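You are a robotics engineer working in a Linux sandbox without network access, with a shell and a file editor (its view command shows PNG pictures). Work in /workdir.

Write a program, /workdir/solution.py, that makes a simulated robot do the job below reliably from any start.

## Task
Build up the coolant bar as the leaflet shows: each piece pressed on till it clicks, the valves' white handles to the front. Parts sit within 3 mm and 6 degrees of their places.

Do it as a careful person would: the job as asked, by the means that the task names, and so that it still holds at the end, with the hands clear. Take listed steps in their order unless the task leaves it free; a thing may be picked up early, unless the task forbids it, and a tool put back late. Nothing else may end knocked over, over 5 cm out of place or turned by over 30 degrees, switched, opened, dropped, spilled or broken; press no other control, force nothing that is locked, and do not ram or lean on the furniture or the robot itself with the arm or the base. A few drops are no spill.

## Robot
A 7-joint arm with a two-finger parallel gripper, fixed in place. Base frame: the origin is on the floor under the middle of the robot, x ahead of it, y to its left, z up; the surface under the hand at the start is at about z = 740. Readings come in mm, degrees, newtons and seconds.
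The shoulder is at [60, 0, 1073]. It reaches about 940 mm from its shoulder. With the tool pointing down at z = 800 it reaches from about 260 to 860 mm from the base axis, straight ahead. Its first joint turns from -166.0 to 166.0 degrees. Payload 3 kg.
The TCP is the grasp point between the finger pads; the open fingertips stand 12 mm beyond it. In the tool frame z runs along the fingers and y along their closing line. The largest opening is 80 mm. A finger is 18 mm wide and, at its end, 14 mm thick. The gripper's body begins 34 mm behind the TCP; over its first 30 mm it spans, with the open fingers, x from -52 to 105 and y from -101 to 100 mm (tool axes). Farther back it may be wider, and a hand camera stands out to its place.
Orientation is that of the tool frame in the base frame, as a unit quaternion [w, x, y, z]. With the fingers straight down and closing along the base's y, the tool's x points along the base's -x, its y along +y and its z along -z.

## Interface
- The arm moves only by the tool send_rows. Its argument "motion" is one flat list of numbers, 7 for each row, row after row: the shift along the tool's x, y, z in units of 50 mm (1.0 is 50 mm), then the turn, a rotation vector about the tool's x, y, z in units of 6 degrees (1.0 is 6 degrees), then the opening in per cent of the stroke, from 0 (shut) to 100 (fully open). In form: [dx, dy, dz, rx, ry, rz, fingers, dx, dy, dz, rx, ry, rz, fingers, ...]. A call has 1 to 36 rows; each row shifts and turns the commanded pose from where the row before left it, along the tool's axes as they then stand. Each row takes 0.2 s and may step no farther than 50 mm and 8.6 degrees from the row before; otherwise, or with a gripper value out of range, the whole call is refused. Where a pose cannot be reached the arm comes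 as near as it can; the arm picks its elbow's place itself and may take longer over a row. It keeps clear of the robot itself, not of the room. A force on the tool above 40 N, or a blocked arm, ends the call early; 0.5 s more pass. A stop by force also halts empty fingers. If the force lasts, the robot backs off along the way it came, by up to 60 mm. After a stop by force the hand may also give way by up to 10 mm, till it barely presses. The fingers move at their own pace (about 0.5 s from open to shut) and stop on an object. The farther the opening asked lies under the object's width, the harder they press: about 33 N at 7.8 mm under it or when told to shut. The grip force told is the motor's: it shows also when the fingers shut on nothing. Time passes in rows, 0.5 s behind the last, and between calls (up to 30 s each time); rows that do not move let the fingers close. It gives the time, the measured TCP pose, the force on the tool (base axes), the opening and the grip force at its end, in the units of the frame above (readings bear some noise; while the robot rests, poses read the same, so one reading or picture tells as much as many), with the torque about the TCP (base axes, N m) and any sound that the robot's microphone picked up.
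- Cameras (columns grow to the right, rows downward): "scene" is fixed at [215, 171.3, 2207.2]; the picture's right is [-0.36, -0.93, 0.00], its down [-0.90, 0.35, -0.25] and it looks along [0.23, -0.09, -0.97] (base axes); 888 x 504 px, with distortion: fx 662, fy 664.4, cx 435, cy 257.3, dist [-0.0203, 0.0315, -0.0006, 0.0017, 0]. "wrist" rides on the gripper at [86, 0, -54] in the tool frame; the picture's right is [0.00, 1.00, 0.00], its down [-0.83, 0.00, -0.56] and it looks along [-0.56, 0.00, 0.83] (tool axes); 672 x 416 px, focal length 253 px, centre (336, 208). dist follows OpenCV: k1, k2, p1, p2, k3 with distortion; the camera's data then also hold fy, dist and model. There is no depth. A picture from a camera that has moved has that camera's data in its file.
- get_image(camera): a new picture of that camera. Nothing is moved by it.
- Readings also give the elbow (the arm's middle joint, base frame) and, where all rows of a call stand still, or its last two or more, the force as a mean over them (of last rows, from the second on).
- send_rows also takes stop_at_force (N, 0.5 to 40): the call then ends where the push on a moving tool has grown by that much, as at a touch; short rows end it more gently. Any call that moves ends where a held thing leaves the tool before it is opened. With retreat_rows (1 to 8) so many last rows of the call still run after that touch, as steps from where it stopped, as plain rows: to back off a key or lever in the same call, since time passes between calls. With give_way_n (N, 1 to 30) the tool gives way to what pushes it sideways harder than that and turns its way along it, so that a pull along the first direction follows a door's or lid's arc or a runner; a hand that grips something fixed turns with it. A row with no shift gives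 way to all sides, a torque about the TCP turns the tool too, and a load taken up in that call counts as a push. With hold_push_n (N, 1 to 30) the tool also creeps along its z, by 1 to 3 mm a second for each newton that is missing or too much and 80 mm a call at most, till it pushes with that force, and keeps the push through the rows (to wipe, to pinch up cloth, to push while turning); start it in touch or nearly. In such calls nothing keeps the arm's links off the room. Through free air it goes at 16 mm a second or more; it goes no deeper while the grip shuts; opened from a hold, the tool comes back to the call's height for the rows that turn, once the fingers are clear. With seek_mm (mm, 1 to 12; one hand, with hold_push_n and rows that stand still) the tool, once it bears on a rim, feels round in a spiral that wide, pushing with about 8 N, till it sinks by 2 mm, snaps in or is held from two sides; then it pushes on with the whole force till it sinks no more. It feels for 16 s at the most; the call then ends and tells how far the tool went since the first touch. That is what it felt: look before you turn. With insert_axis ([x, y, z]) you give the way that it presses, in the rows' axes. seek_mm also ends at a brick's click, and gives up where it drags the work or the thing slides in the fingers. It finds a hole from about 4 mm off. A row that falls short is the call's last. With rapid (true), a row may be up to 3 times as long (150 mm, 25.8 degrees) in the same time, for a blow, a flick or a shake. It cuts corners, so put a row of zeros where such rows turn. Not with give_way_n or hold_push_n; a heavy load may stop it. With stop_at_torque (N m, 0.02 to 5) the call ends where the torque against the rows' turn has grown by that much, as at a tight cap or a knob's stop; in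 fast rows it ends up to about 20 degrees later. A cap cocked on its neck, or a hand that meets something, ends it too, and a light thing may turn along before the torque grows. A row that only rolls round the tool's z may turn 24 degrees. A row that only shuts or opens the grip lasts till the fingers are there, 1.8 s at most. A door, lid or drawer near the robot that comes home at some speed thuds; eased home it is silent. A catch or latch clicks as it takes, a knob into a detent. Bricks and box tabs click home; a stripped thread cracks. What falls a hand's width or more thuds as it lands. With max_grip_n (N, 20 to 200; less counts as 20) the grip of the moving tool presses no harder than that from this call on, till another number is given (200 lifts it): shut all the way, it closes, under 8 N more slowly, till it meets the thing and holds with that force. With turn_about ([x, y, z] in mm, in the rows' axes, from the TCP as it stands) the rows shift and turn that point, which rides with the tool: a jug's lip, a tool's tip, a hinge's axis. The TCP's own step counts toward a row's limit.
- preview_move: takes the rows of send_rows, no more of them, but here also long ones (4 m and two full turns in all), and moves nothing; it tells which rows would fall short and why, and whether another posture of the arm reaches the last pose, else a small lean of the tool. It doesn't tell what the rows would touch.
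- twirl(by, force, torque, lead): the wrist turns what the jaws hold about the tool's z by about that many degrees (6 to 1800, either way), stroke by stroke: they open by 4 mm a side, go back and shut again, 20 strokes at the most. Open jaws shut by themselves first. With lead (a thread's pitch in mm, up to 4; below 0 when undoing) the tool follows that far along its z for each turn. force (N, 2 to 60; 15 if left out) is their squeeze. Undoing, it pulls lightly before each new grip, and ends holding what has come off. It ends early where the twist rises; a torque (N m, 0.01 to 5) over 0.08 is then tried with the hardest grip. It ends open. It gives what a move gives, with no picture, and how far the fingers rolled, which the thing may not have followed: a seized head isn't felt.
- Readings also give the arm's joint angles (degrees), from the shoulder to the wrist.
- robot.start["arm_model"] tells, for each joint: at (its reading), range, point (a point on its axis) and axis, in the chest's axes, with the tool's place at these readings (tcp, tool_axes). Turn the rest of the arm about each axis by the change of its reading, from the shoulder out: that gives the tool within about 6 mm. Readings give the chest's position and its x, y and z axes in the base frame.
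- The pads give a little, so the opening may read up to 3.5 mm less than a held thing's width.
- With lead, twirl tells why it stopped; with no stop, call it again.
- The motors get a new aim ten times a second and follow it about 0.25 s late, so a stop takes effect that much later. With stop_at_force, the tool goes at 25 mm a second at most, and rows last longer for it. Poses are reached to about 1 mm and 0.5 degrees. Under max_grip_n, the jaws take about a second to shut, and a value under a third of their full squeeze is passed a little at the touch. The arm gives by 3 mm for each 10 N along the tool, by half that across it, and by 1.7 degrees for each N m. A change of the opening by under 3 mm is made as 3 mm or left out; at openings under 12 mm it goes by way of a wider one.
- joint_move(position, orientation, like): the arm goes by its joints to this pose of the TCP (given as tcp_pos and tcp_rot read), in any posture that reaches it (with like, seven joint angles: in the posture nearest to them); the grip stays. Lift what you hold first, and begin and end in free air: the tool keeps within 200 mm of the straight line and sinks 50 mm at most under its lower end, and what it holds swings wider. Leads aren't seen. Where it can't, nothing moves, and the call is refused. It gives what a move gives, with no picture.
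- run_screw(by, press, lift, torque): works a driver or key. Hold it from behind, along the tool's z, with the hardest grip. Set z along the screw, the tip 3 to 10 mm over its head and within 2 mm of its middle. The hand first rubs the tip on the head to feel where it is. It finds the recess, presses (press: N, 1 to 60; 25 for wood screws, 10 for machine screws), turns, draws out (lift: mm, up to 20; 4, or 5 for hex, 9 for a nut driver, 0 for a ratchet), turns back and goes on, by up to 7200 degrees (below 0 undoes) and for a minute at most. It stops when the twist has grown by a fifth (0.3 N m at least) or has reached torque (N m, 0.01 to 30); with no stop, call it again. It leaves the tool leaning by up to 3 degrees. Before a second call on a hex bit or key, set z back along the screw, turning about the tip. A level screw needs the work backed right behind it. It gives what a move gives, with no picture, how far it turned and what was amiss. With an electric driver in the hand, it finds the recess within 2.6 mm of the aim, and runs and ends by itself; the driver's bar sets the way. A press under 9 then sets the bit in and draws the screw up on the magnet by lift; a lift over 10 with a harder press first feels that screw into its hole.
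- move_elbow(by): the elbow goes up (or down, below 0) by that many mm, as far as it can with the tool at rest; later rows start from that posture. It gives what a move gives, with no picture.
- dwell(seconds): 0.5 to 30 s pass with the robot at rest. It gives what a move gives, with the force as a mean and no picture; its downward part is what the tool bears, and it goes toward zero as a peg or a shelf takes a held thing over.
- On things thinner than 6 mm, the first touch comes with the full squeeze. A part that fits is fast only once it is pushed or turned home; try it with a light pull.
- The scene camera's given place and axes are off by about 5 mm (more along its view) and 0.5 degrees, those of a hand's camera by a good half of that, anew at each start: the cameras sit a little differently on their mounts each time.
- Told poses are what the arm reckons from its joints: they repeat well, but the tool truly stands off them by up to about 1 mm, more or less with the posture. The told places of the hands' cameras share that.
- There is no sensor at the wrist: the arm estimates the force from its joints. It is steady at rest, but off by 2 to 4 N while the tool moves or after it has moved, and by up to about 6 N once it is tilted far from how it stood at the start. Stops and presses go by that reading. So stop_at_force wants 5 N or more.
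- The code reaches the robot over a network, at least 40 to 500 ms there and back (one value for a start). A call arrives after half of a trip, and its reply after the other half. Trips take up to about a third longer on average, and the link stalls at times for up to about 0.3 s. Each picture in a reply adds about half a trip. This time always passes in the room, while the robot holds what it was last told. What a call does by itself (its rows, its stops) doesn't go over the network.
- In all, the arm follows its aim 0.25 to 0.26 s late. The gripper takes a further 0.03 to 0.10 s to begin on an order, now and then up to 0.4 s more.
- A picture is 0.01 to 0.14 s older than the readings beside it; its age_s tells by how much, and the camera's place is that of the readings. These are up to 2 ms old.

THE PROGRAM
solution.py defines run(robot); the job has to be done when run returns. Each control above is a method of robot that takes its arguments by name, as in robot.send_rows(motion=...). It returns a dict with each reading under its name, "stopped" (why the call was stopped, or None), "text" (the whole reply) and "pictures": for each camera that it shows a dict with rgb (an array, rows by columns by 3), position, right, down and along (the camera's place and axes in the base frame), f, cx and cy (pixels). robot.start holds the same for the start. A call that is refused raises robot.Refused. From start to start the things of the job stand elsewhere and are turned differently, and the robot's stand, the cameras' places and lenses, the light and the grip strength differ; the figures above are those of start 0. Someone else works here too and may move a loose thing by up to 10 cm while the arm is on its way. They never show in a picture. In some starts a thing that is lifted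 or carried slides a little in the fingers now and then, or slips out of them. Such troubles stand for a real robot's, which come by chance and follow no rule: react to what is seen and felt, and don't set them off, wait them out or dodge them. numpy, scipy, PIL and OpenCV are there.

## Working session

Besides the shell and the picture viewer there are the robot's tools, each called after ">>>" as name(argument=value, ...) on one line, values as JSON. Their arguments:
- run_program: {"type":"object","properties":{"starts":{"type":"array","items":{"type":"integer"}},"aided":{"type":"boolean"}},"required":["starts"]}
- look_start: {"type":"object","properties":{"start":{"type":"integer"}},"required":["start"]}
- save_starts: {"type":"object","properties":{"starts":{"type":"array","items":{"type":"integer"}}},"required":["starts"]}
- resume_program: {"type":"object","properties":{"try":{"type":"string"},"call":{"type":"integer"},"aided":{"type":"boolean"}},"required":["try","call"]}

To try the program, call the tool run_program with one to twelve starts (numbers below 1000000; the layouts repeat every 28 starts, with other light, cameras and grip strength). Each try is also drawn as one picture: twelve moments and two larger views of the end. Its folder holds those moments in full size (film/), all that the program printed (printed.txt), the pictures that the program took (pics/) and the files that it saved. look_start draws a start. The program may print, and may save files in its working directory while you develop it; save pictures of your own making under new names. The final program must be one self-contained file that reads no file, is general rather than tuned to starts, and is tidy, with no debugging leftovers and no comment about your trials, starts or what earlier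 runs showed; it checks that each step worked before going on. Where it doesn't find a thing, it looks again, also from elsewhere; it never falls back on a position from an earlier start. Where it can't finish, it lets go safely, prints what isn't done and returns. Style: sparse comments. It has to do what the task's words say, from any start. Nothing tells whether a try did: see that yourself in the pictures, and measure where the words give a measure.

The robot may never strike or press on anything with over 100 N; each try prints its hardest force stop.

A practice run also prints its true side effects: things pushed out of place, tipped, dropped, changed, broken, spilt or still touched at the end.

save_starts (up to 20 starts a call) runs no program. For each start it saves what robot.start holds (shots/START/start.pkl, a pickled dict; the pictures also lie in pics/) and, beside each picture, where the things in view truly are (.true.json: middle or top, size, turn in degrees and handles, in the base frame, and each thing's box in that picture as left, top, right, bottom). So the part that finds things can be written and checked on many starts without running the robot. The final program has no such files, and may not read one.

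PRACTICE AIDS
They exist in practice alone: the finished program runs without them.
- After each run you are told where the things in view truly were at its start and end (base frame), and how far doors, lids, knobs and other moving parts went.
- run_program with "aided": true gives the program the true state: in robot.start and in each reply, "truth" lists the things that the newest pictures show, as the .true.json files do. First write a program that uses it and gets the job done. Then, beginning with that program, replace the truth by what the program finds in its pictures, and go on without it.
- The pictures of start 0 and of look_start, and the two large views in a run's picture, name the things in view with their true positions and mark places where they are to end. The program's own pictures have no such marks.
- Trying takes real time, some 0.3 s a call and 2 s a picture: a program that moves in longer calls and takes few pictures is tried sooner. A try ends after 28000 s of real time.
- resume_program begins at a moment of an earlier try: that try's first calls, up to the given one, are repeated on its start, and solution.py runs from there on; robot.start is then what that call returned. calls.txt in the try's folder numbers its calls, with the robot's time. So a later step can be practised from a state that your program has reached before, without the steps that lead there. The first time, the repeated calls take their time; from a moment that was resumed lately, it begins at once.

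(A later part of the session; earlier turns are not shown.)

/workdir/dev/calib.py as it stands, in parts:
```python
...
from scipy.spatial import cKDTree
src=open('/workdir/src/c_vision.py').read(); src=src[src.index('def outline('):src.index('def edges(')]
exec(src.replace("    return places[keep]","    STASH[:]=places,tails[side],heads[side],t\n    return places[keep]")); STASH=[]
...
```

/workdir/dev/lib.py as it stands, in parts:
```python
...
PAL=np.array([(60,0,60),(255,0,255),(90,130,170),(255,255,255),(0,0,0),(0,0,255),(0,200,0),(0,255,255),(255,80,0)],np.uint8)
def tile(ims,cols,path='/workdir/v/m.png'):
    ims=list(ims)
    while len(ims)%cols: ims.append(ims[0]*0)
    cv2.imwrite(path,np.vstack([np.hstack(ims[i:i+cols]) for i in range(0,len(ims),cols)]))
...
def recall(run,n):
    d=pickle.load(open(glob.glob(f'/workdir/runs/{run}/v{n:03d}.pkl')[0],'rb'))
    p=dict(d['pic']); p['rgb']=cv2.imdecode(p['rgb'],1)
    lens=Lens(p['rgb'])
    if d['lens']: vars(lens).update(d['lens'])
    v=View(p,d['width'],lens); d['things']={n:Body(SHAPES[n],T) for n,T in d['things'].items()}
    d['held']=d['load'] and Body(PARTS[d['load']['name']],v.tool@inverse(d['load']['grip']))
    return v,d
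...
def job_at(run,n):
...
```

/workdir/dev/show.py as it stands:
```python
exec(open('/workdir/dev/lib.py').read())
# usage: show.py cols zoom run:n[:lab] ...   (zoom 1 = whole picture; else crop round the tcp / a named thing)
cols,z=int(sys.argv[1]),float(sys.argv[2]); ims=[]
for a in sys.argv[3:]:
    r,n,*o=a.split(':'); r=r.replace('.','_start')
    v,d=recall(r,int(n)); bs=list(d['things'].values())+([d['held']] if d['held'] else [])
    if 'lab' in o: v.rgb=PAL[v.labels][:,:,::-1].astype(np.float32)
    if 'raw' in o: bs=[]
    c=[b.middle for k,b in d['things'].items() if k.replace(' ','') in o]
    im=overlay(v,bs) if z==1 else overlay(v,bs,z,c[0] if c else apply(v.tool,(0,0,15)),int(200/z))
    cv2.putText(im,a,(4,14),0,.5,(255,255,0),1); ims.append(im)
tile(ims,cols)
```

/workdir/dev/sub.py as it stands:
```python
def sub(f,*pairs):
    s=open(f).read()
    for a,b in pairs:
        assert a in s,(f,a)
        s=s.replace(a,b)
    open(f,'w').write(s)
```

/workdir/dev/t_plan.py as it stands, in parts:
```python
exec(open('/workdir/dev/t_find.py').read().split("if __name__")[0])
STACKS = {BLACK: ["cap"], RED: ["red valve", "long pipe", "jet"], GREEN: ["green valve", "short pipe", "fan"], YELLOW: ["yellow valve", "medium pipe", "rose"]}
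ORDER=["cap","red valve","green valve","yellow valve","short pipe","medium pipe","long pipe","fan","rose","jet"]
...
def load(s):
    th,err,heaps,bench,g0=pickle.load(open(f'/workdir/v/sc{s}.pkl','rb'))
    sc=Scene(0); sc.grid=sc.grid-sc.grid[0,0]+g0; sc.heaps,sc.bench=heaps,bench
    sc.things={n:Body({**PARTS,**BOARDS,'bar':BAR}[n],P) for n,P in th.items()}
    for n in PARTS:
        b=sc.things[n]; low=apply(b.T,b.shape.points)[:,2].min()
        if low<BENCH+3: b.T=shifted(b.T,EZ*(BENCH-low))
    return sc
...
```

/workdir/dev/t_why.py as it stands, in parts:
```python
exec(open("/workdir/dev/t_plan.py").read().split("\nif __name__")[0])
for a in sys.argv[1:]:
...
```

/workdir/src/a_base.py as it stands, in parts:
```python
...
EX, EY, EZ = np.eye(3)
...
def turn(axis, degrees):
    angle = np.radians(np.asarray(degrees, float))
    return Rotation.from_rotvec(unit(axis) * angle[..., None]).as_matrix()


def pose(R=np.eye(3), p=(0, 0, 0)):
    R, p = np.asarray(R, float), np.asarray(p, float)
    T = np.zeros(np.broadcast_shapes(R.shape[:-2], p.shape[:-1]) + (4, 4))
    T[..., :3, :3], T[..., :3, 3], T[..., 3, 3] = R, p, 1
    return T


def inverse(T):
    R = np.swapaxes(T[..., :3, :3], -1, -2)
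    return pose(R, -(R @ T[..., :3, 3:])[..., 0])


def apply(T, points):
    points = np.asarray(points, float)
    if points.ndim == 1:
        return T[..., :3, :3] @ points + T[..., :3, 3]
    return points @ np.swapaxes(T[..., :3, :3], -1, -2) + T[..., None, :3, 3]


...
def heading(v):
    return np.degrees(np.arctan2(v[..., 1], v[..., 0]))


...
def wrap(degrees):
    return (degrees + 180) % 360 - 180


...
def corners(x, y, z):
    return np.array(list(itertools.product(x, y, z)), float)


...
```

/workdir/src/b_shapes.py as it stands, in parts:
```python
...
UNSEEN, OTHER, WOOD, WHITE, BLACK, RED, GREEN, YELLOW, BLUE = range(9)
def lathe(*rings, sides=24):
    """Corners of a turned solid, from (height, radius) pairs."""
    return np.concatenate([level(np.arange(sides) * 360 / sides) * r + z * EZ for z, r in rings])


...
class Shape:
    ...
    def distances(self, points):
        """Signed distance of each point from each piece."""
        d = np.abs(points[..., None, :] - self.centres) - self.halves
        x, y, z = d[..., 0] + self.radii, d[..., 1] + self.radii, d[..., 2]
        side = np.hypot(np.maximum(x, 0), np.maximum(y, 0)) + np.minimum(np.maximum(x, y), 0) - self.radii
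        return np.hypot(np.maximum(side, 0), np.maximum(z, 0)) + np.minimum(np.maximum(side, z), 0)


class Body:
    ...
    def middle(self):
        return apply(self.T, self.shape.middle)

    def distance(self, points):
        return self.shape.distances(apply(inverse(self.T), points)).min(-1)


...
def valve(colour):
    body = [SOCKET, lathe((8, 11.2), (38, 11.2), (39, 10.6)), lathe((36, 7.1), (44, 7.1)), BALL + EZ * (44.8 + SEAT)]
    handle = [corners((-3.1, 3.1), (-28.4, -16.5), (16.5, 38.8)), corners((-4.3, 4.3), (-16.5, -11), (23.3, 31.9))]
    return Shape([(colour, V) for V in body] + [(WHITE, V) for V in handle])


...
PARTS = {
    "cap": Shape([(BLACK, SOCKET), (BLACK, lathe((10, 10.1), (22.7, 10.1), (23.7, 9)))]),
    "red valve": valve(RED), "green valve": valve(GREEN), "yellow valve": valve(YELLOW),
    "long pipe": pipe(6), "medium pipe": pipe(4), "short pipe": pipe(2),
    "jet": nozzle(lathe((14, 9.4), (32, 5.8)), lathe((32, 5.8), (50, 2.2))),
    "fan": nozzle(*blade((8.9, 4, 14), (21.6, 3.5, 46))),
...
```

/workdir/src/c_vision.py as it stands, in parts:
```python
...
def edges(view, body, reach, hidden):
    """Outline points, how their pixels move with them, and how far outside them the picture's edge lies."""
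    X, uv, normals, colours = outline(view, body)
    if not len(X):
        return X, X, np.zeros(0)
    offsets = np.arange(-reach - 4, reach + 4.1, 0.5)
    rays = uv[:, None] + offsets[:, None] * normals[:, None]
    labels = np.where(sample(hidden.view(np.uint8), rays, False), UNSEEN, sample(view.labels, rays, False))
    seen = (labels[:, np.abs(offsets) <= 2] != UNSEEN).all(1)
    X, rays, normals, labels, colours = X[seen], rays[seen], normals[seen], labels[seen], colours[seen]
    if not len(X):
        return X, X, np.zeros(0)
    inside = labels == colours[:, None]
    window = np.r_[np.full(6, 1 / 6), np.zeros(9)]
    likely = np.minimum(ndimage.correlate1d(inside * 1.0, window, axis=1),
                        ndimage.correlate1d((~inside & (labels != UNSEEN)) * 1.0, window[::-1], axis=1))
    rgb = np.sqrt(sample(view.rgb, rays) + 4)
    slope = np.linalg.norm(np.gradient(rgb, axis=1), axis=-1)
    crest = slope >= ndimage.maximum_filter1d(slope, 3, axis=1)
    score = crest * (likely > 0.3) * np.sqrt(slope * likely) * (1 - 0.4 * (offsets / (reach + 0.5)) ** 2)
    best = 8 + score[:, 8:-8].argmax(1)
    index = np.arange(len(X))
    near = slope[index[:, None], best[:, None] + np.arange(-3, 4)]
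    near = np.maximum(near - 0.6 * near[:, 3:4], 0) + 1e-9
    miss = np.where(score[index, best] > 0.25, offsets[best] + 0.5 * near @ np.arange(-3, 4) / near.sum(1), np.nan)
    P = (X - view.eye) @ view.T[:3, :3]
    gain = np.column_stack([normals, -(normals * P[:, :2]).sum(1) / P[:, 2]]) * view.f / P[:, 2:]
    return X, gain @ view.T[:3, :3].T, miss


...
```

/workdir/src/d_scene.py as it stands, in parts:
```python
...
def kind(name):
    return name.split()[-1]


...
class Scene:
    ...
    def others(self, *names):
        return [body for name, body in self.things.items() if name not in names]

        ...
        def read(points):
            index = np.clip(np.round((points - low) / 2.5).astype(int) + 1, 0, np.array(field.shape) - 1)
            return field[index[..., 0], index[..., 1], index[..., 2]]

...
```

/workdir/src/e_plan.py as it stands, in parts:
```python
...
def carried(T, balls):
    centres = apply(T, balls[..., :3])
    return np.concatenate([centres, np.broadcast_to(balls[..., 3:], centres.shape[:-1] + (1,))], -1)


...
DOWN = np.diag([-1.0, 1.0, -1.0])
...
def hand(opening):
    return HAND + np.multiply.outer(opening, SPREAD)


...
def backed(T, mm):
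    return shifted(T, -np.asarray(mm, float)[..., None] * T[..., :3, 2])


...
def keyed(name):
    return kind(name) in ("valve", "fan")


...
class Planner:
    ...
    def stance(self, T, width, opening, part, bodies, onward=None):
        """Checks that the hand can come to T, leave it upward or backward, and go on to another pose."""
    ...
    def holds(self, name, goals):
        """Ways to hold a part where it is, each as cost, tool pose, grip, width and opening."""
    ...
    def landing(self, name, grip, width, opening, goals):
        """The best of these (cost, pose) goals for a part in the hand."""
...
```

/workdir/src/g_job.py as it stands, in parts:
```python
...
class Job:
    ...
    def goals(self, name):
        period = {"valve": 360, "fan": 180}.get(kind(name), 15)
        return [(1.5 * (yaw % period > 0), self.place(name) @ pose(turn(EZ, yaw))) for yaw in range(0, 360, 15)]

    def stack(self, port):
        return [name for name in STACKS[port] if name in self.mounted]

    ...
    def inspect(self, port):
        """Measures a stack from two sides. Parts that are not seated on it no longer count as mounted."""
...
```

View /workdir/v/m.png

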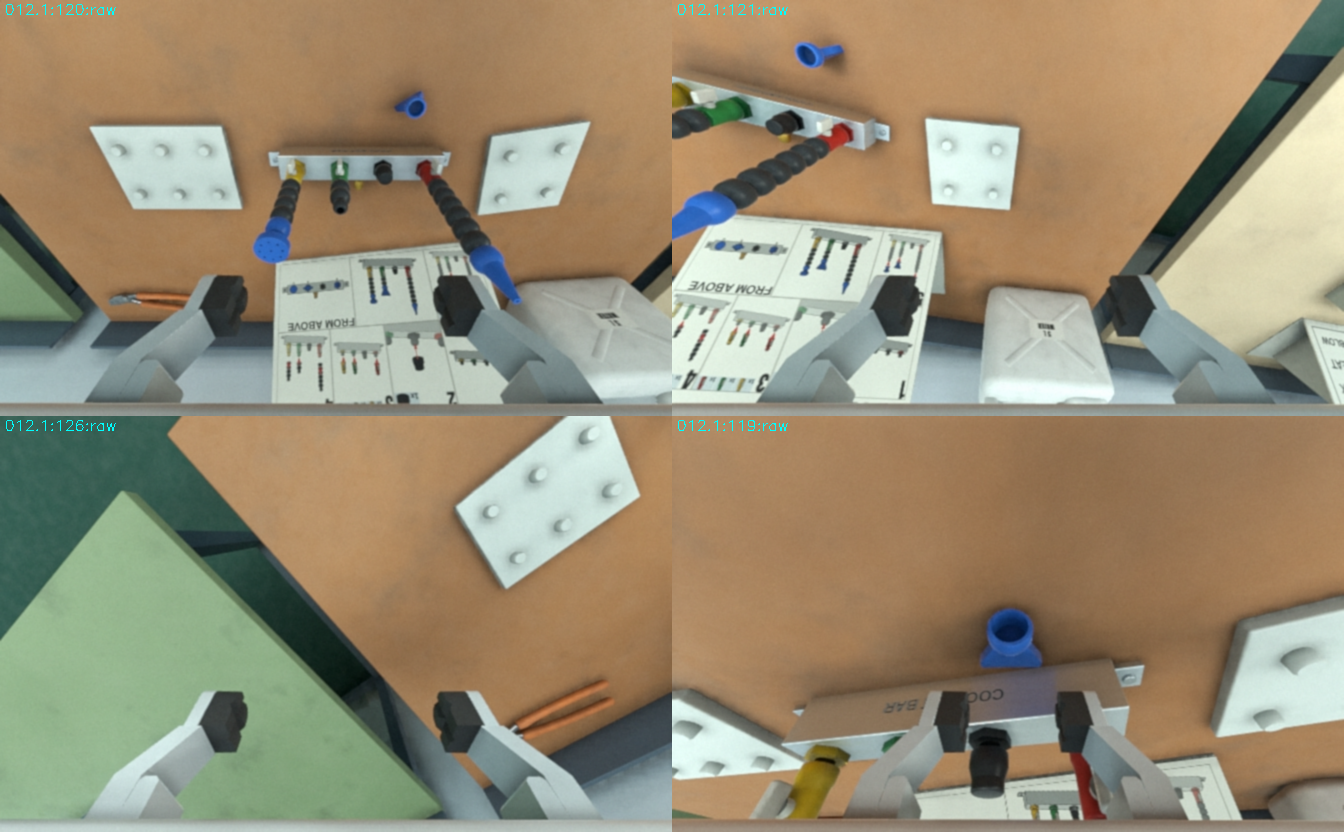

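```bash
cd /workdir && export OMP_NUM_THREADS=1; python3 dev/show.py 4 4 012.1:57:greenvalve 012.1:58:greenvalve 012.1:83:redvalve 012.1:84:redvalve 012.1:57:greenvalve:lab 012.1:58:greenvalve:lab 012.1:83:redvalve:lab 012.1:84:redvalve:lab 012.10:105:redvalve:raw 012.10:106:redvalve:raw 012.7:41:greenvalve:raw 012.7:42:greenvalve:raw
```

```text
(no output)
```

View /workdir/v/m.png

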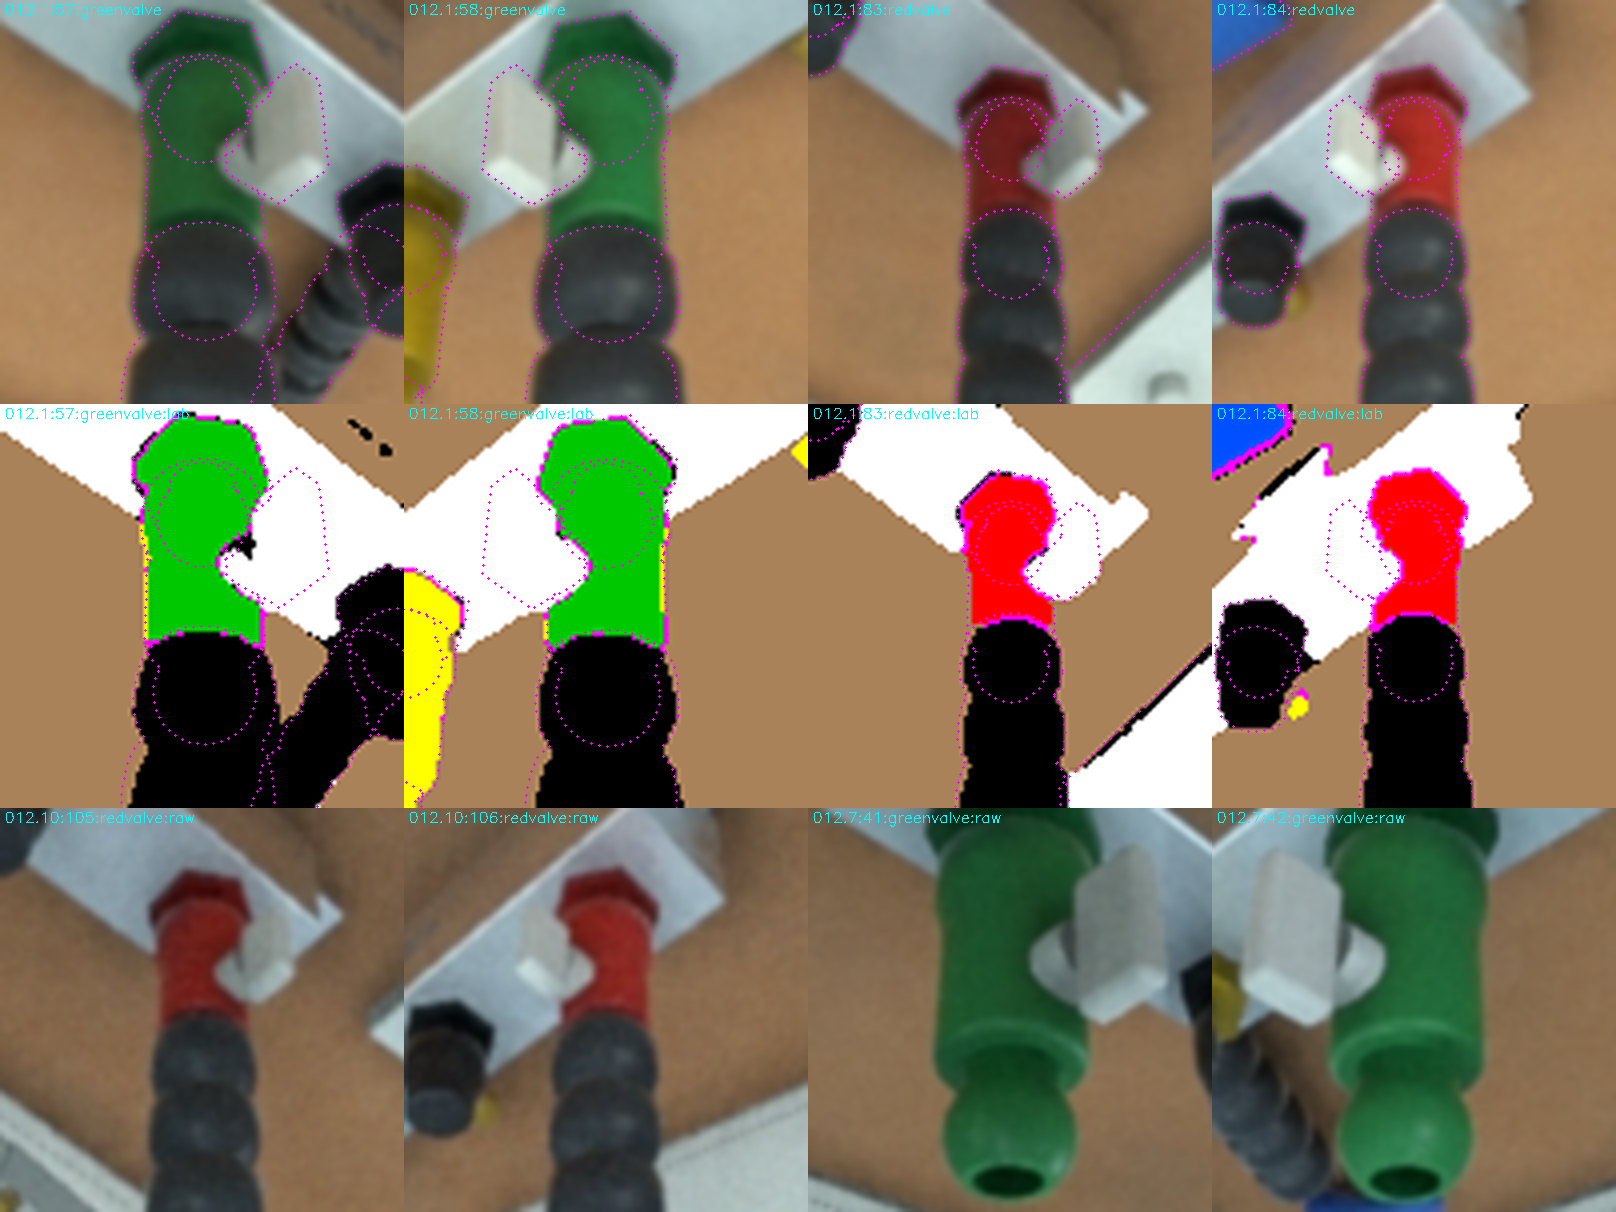

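```bash
cd /workdir && export OMP_NUM_THREADS=1; cat > dev/t_insp.py <<'E'
exec(open('/workdir/dev/lib.py').read())
import re
TN={'cap': 'blanking cap', 'jet': 'jet nozzle', 'fan': 'fan nozzle', 'rose': 'rose nozzle', **{f'{c} pipe': f'{c} jointed pipe' for c in ('long', 'short', 'medium')}}
def cases(pat):
    for f in sorted(glob.glob(f'/workdir/runs/{pat}/log.txt')):
        seen=set()
        for l in open(f):
            m=re.search(r'fit_stack -> v(\d+) n2 .*?shift\[.*?\] (\w\w\w) top',l)
            if m and m[1] not in seen:
                seen.add(m[1]); yield f.split('/')[-2],int(m[1]),{'cap':BLACK,'red':RED,'gre':GREEN,'yel':YELLOW}[m[2]]
if __name__=='__main__':
  rng=np.random.default_rng(0); Y=[];S={};E=[]
  for run,n,port in cases(sys.argv[1]):
    j,v,d=job_at(run,n); v0,_=recall(run,n-1); v0.lens=v.lens; views=[v0,v]
    for name in j.stack(port):
        if keyed(name): j.things[name].T=j.things[name].T@pose(turn(EZ,rng.normal()*float(sys.argv[2])))
    j.look=lambda c,it=iter(views):[next(it)]; j.arm.grip=lambda o:0
    sh=[]; fs=j.fit_stack
    j.fit_stack=lambda *a,**k:(sh.append(fs(*a,**k)),sh[-1])[1]
    try: j.inspect(port)
    except Trouble as e: print(run,n,e)
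    for name,s in zip(j.stack(port),sh[-1]):
        t=d['truth'].get(TN.get(name,name)); S.setdefault(kind(name),[]).append(s)
        if t and keyed(name):
            y=wrap(heading(j.things[name].T[:3,0])-t['yaw']); y=(y+90)%180-90 if name=='fan' else y; Y.append(y)
            if abs(y)>2.5: print(run,n,name,round(y,1),len(sh))
  print('yaw',len(Y),np.mean(Y),np.std(Y)); print({k:np.percentile(np.array(s)*100,(0,10,50)) for k,s in S.items()})
E
python3 dev/t_insp.py '012*' 3
cat > /tmp/e.py <<'E'
import sys; sys.path.insert(0,'dev')
from sub import sub
sub('src/c_vision.py',
('''    likely = np.minimum(ndimage.correlate1d(inside * 1.0, window, axis=1),
                        ndimage.correlate1d((~inside & (labels != UNSEEN)) * 1.0, window[::-1], axis=1))
''','''    outside = np.where(inside, 0.4 * (labels == WHITE), labels != UNSEEN)
    likely = np.minimum(ndimage.correlate1d(inside * 1.0, window, axis=1),
                        ndimage.correlate1d(outside, window[::-1], axis=1))
'''))
sub('src/b_shapes.py',
('''    handle = [corners((-3.1, 3.1), (-28.4, -16.5), (16.5, 38.8)), corners((-4.3, 4.3), (-16.5, -11), (23.3, 31.9))]
''','''    stem = apply(pose(turn(EX, 90), 27.6 * EZ), lathe((10.5, 5), (16.5, 5), sides=8))
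    handle = [corners((-3.1, 3.1), (-28.4, -16.5), (16.5, 38.8)), stem]
'''))
E
python3 /tmp/e.py; python3 dev/t_insp.py '012*' 3
```

```text
012_start1 58 green valve -2.8 3
yaw 34 -0.29304887178256633 0.9058360880611551
{'cap': array([95.9, 96.4, 98.4]), 'valve': array([50. , 52.9, 59. ]), 'pipe': array([91.1, 91.8, 95. ]), 'rose': array([93.1, 93.3, 94. ]), 'jet': array([95.7, 95.8, 96.2])}
yaw 34 -0.03539367884935567 0.49318110892951833
{'cap': array([95.9, 96.4, 98.4]), 'valve': array([70. , 72.8, 83.3]), 'pipe': array([89.4, 91.8, 95.1]), 'rose': array([94.1, 94.1, 94.3]), 'jet': array([94. , 94.3, 95.9])}
```

```bash
cd /workdir && export OMP_NUM_THREADS=1; cat > /tmp/t.py <<'E'
exec(open('/workdir/dev/lib.py').read())
j,v,d=job_at('012_start7',79); pl=j.planner
H=pl.holds('fan',j.goals('fan'))
seen={}
for c,T,g,w,o in sorted(H,key=lambda h:h[0]):
    lean=round(np.degrees(np.arctan2(np.hypot(*g[:2,2]),-g[2,2])))
    if lean not in seen:
        seen[lean]=1; L=pl.landing('fan',g,w,o,j.goals('fan')); S=pl.stance(T,w,o,j.things['fan'],j.scene.others('fan'))
        print(lean,round(c,1),g[:3,3],w,o,S and round(S.cost,1),L and round(L.cost,1))
sh=PARTS['fan']
for lean in (-30,-45,-60,-75,-90):
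  for depth in (3,6,8.5):
    g=backed(pose(turn(EZ,90)@turn(EY,lean)@DOWN,6.5*EZ),depth); B=carried(g,hand(25.3)); D=sh.distances(B[:,:3])-B[:,3:]; i,k=np.unravel_index(D.argmin(),D.shape)
    print(lean,depth,round(D.min(),1),B[i],k,hand(25.3)[i])
E
python3 /tmp/t.py
```

```text
60 3.0 [-0.2 -5.2  9.5] 25.3 36.3 1.8 3.6
68 3.0 [-0.2 -5.5  8.8] 25.3 36.3 1.5 3.7
75 3.1 [-0.3 -5.8  8.1] 25.3 36.3 1.3 3.5
53 3.1 [-0.2 -4.8 10.2] 25.3 36.3 2.0 2.5
82 3.2 [-0.3 -5.9  7.3] 25.3 36.3 1.3 3.2
90 3.4 [-0.3 -6.   6.5] 25.3 36.3 1.1 2.9
98 3.7 [-0.3 -5.9  5.7] 25.3 36.3 1.0 2.7
83 4.3 [-1.5 -8.3  7.6] 25.3 36.3 1.4 2.8
-30 3 0.0 [-12.7   0.1   6.3   0. ] 0 [ 0.  12.7  3.2  0. ]
-30 6 0.0 [-12.7   0.2  15.1   0. ] 0 [-4.5 12.7 -1.4  0. ]
-30 8.5 -1.6 [-12.7   0.5  23.6   0. ] 2 [-9.  12.7 -6.   0. ]
-45 3 0.0 [-12.7   0.1  12.8   0. ] 0 [-4.5 12.7 -1.4  0. ]
-45 6 0.1 [12.6  1.2 11.6  0. ] 0 [ -4.5 -12.7   3.2   0. ]
-45 8.5 0.0 [-12.7  -0.4   0.5   0. ] 0 [ 4.5 12.7 12.5  0. ]
-60 3 0.0 [-12.7   0.2   6.4   0. ] 0 [ 0.  12.7  3.2  0. ]
-60 6 0.0 [12.6 -0.1 11.8  0. ] 0 [ -4.5 -12.7   3.2   0. ]
-60 8.5 0.0 [-12.7  -0.5   6.8   0. ] 0 [ 0.  12.7  7.9  0. ]
-75 3 0.0 [-12.7   0.2   6.4   0. ] 0 [ 0.  12.7  3.2  0. ]
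-75 6 0.0 [-12.7   0.6   1.7   0. ] 0 [ 4.5 12.7  7.9  0. ]
-75 8.5 0.0 [-12.7   0.6  11.    0. ] 0 [-4.5 12.7  7.9  0. ]
-90 3 0.0 [-12.7   0.3  15.5   0. ] 0 [-9.  12.7  3.2  0. ]
-90 6 0.1 [12.7  1.9 15.5  0. ] 0 [ -9.  -12.7   7.9   0. ]
-90 8.5 0.0 [-12.7  -0.6  15.5   0. ] 0 [-9.  12.7  7.9  0. ]
```

```bash
cd /workdir && export OMP_NUM_THREADS=1; cat dev/t_find.py | head -32; cat > /tmp/t.py <<'E'
exec(open('/workdir/dev/t_plan.py').read().split("if __name__=='__main__':\n  for s in map")[0])
ims=[]
for s,n in ((4,'fan'),(6,'fan'),(8,'cap'),(11,'medium pipe'),(12,'jet'),(8,'jet'),(14,'jet'),(9,'fan')):
    sc=load(s); b=sc.things[n]; B=inverse(sc.things['bar'].T); c=apply(B,b.middle)
    im=np.full((400,400,3),(90,130,170),np.uint8); P=[]
    for k,o in sc.things.items():
        for col,V in o.shape.pieces: X=apply(B@o.T,V); P.append((X[:,2].max(),col,X))
    for z,col,X in sorted(P,key=lambda p:p[0]):
        uv=((X[:,:2]-c[:2])*(2,-2)+200).astype(np.int32); h=cv2.convexHull(uv)
        cv2.fillConvexPoly(im,h,tuple(map(int,PAL[col])) if col!=OTHER else (150,150,150)); cv2.polylines(im,[h],True,(60,60,60))
    X=apply(b.T,b.shape.points); g={k:o.distance(X).min() for k,o in sc.things.items() if k!=n}
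    cv2.putText(im,f'{s} {n} r{np.hypot(*b.middle[:2]):.0f} '+' '.join(f'{k[:5]}{v:.0f}' for k,v in g.items() if v<25),(4,14),0,.5,(255,255,0),1); ims.append(im)
tile(ims,4)
E
python3 /tmp/t.py
```

```text
exec(open('/workdir/dev/lib.py').read())
TN={'cap':'blanking cap','jet':'jet nozzle','fan':'fan nozzle','rose':'rose nozzle',**{f'{c} pipe':f'{c} jointed pipe' for c in ('long','short','medium')}}
def centre(b):
    P=b.shape.points; return apply(b.T,(P.min(0)+P.max(0))/2)
def compare(sc,T,tol=3):
    out=[];E=[]
    for n in list(PARTS)+list(BOARDS):
        t=T.get(TN.get(n,n))
        if n not in sc.things: out.append(f'{n} MISSING'); continue
        if t is None: continue
        b=sc.things[n]; e=centre(b)-t['centre']; tl=angle(b.T[:3,2],EZ)-t['tilt']; E.append(e)
        ye=wrap(heading(b.T[:3,0])-t['yaw']) if 'valve' in n and t['tilt']==0 and 'board' not in n else 0
        if np.linalg.norm(e)>tol or abs(tl)>5 or abs(ye)>6: out.append(f'{n} {e} t{tl:.0f} y{ye:.0f}')
    return f'mean {np.mean(E,0)} sd {np.std(E,0)} '+'; '.join(out)
if __name__=='__main__':
  for s in map(int,sys.argv[1:]) if sys.argv[1:] else SURVEYED:
    S,T=survey_data(s); t0=time.time()
    lens=Lens(S[1]['pictures']['wrist']['rgb']); mk=lambda:[View(o['pictures']['wrist'],80,lens) for o in S[1:]]
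    V=mk(); sc=Scene(bench_heading(S[0]['pictures']['scene']))
    if not sc.find_bar(V): print(s,'no bar'); continue
    sc.find_boards(V); t1=time.time()
    adjust(V,[flat(b,.5) for b in sc.others()],sc.others(),wobble=.4,calibrate=True); V=mk()
    miss=sc.find_all(V); t2=time.time()
    sh=adjust(V,[flat(b,.5) if n not in PARTS else free(b) for n,b in sc.things.items()],sc.others(),(3,2,2),wobble=.4,calibrate=True)
    print(s,f'{t1-t0:.0f}+{t2-t1:.0f}+{time.time()-t2:.0f}s share {np.mean(sh):.2f} eye',lens.error[:3],np.round(lens.error[3:]*100),compare(sc,T),[f is not None for _,_,f in sc.heaps],flush=True)
    pickle.dump(({n:b.T for n,b in sc.things.items()},lens.error,sc.heaps,sc.bench,sc.grid[0,0]),open(f'/workdir/v/sc{s}.pkl','wb'))
    if len(sys.argv)==2:
        m=np.zeros(sc.bench.shape+(3,),np.uint8); m[sc.bench]=(90,130,170)
        for d,h,_ in sc.heaps: m[d<0]=(255,255,255) if h>900 else (0,0,255)
        m[sc.footprint(sc.others(),0)]=(0,200,0)
        ims=[overlay(v,sc.others(),1.5) for v in V]; ims[0][:430,:430]=m[::-1,::-1]; tile(ims,2)
```

View /workdir/v/m.png

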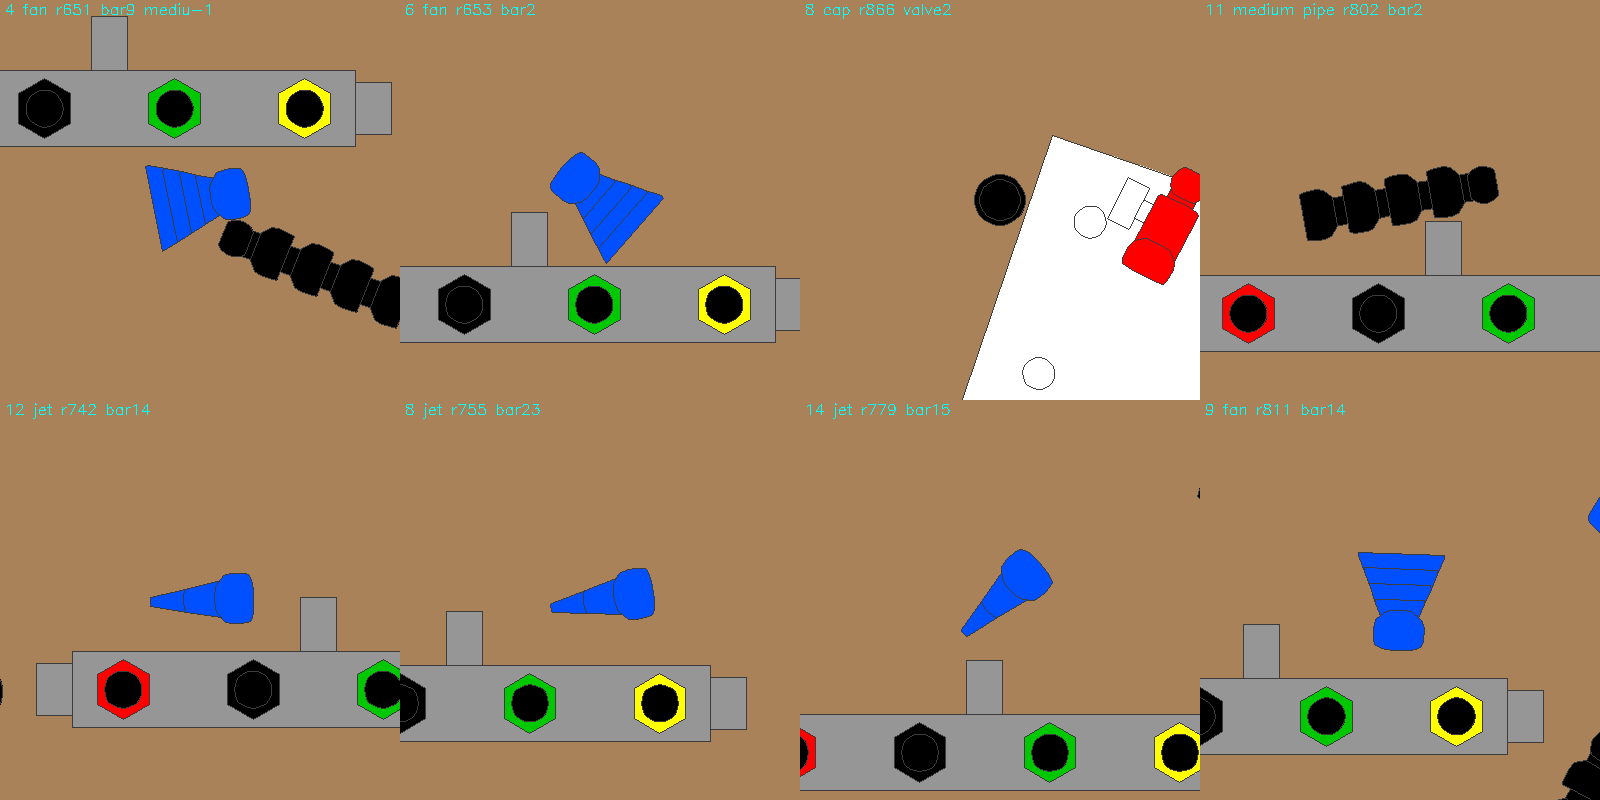

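```bash
cd /workdir && export OMP_NUM_THREADS=1; cat > dev/t_moves.py <<'E'
import pickle,glob,sys,numpy as np
for r in sorted(glob.glob(f'/workdir/runs/{sys.argv[1]}')):
    last={}; held=set(); out=[]
    for f in sorted(glob.glob(r+'/v*.pkl')):
        d=pickle.load(open(f,'rb'))
        if d['load']: held.add(d['load']['name'].split()[0])
        for n,t in d['truth'].items():
            c=np.array(t.get('centre',t.get('top')))
            if n in last and np.linalg.norm(c-last[n])>2.5 and n.split()[n=='blanking cap'] not in held: out.append(f'{f[-8:-4]} {n} {last[n]}->{c}')
            last[n]=c
    print(r.split('/')[-1],out)
E
python3 dev/t_moves.py '012*'; python3 dev/show.py 2 1 012.1:85 012.1:86
```

```text
012_start0 []
012_start1 ['v086 rose nozzle [ 740. -273.  759.]->[ 747. -326.  759.]', 'v120 fan nozzle [539. 109. 750.]->[506. 117. 763.]']
012_start10 ['v022 red valve [215. 632. 765.]->[236. 615. 762.]']
012_start7 []
```

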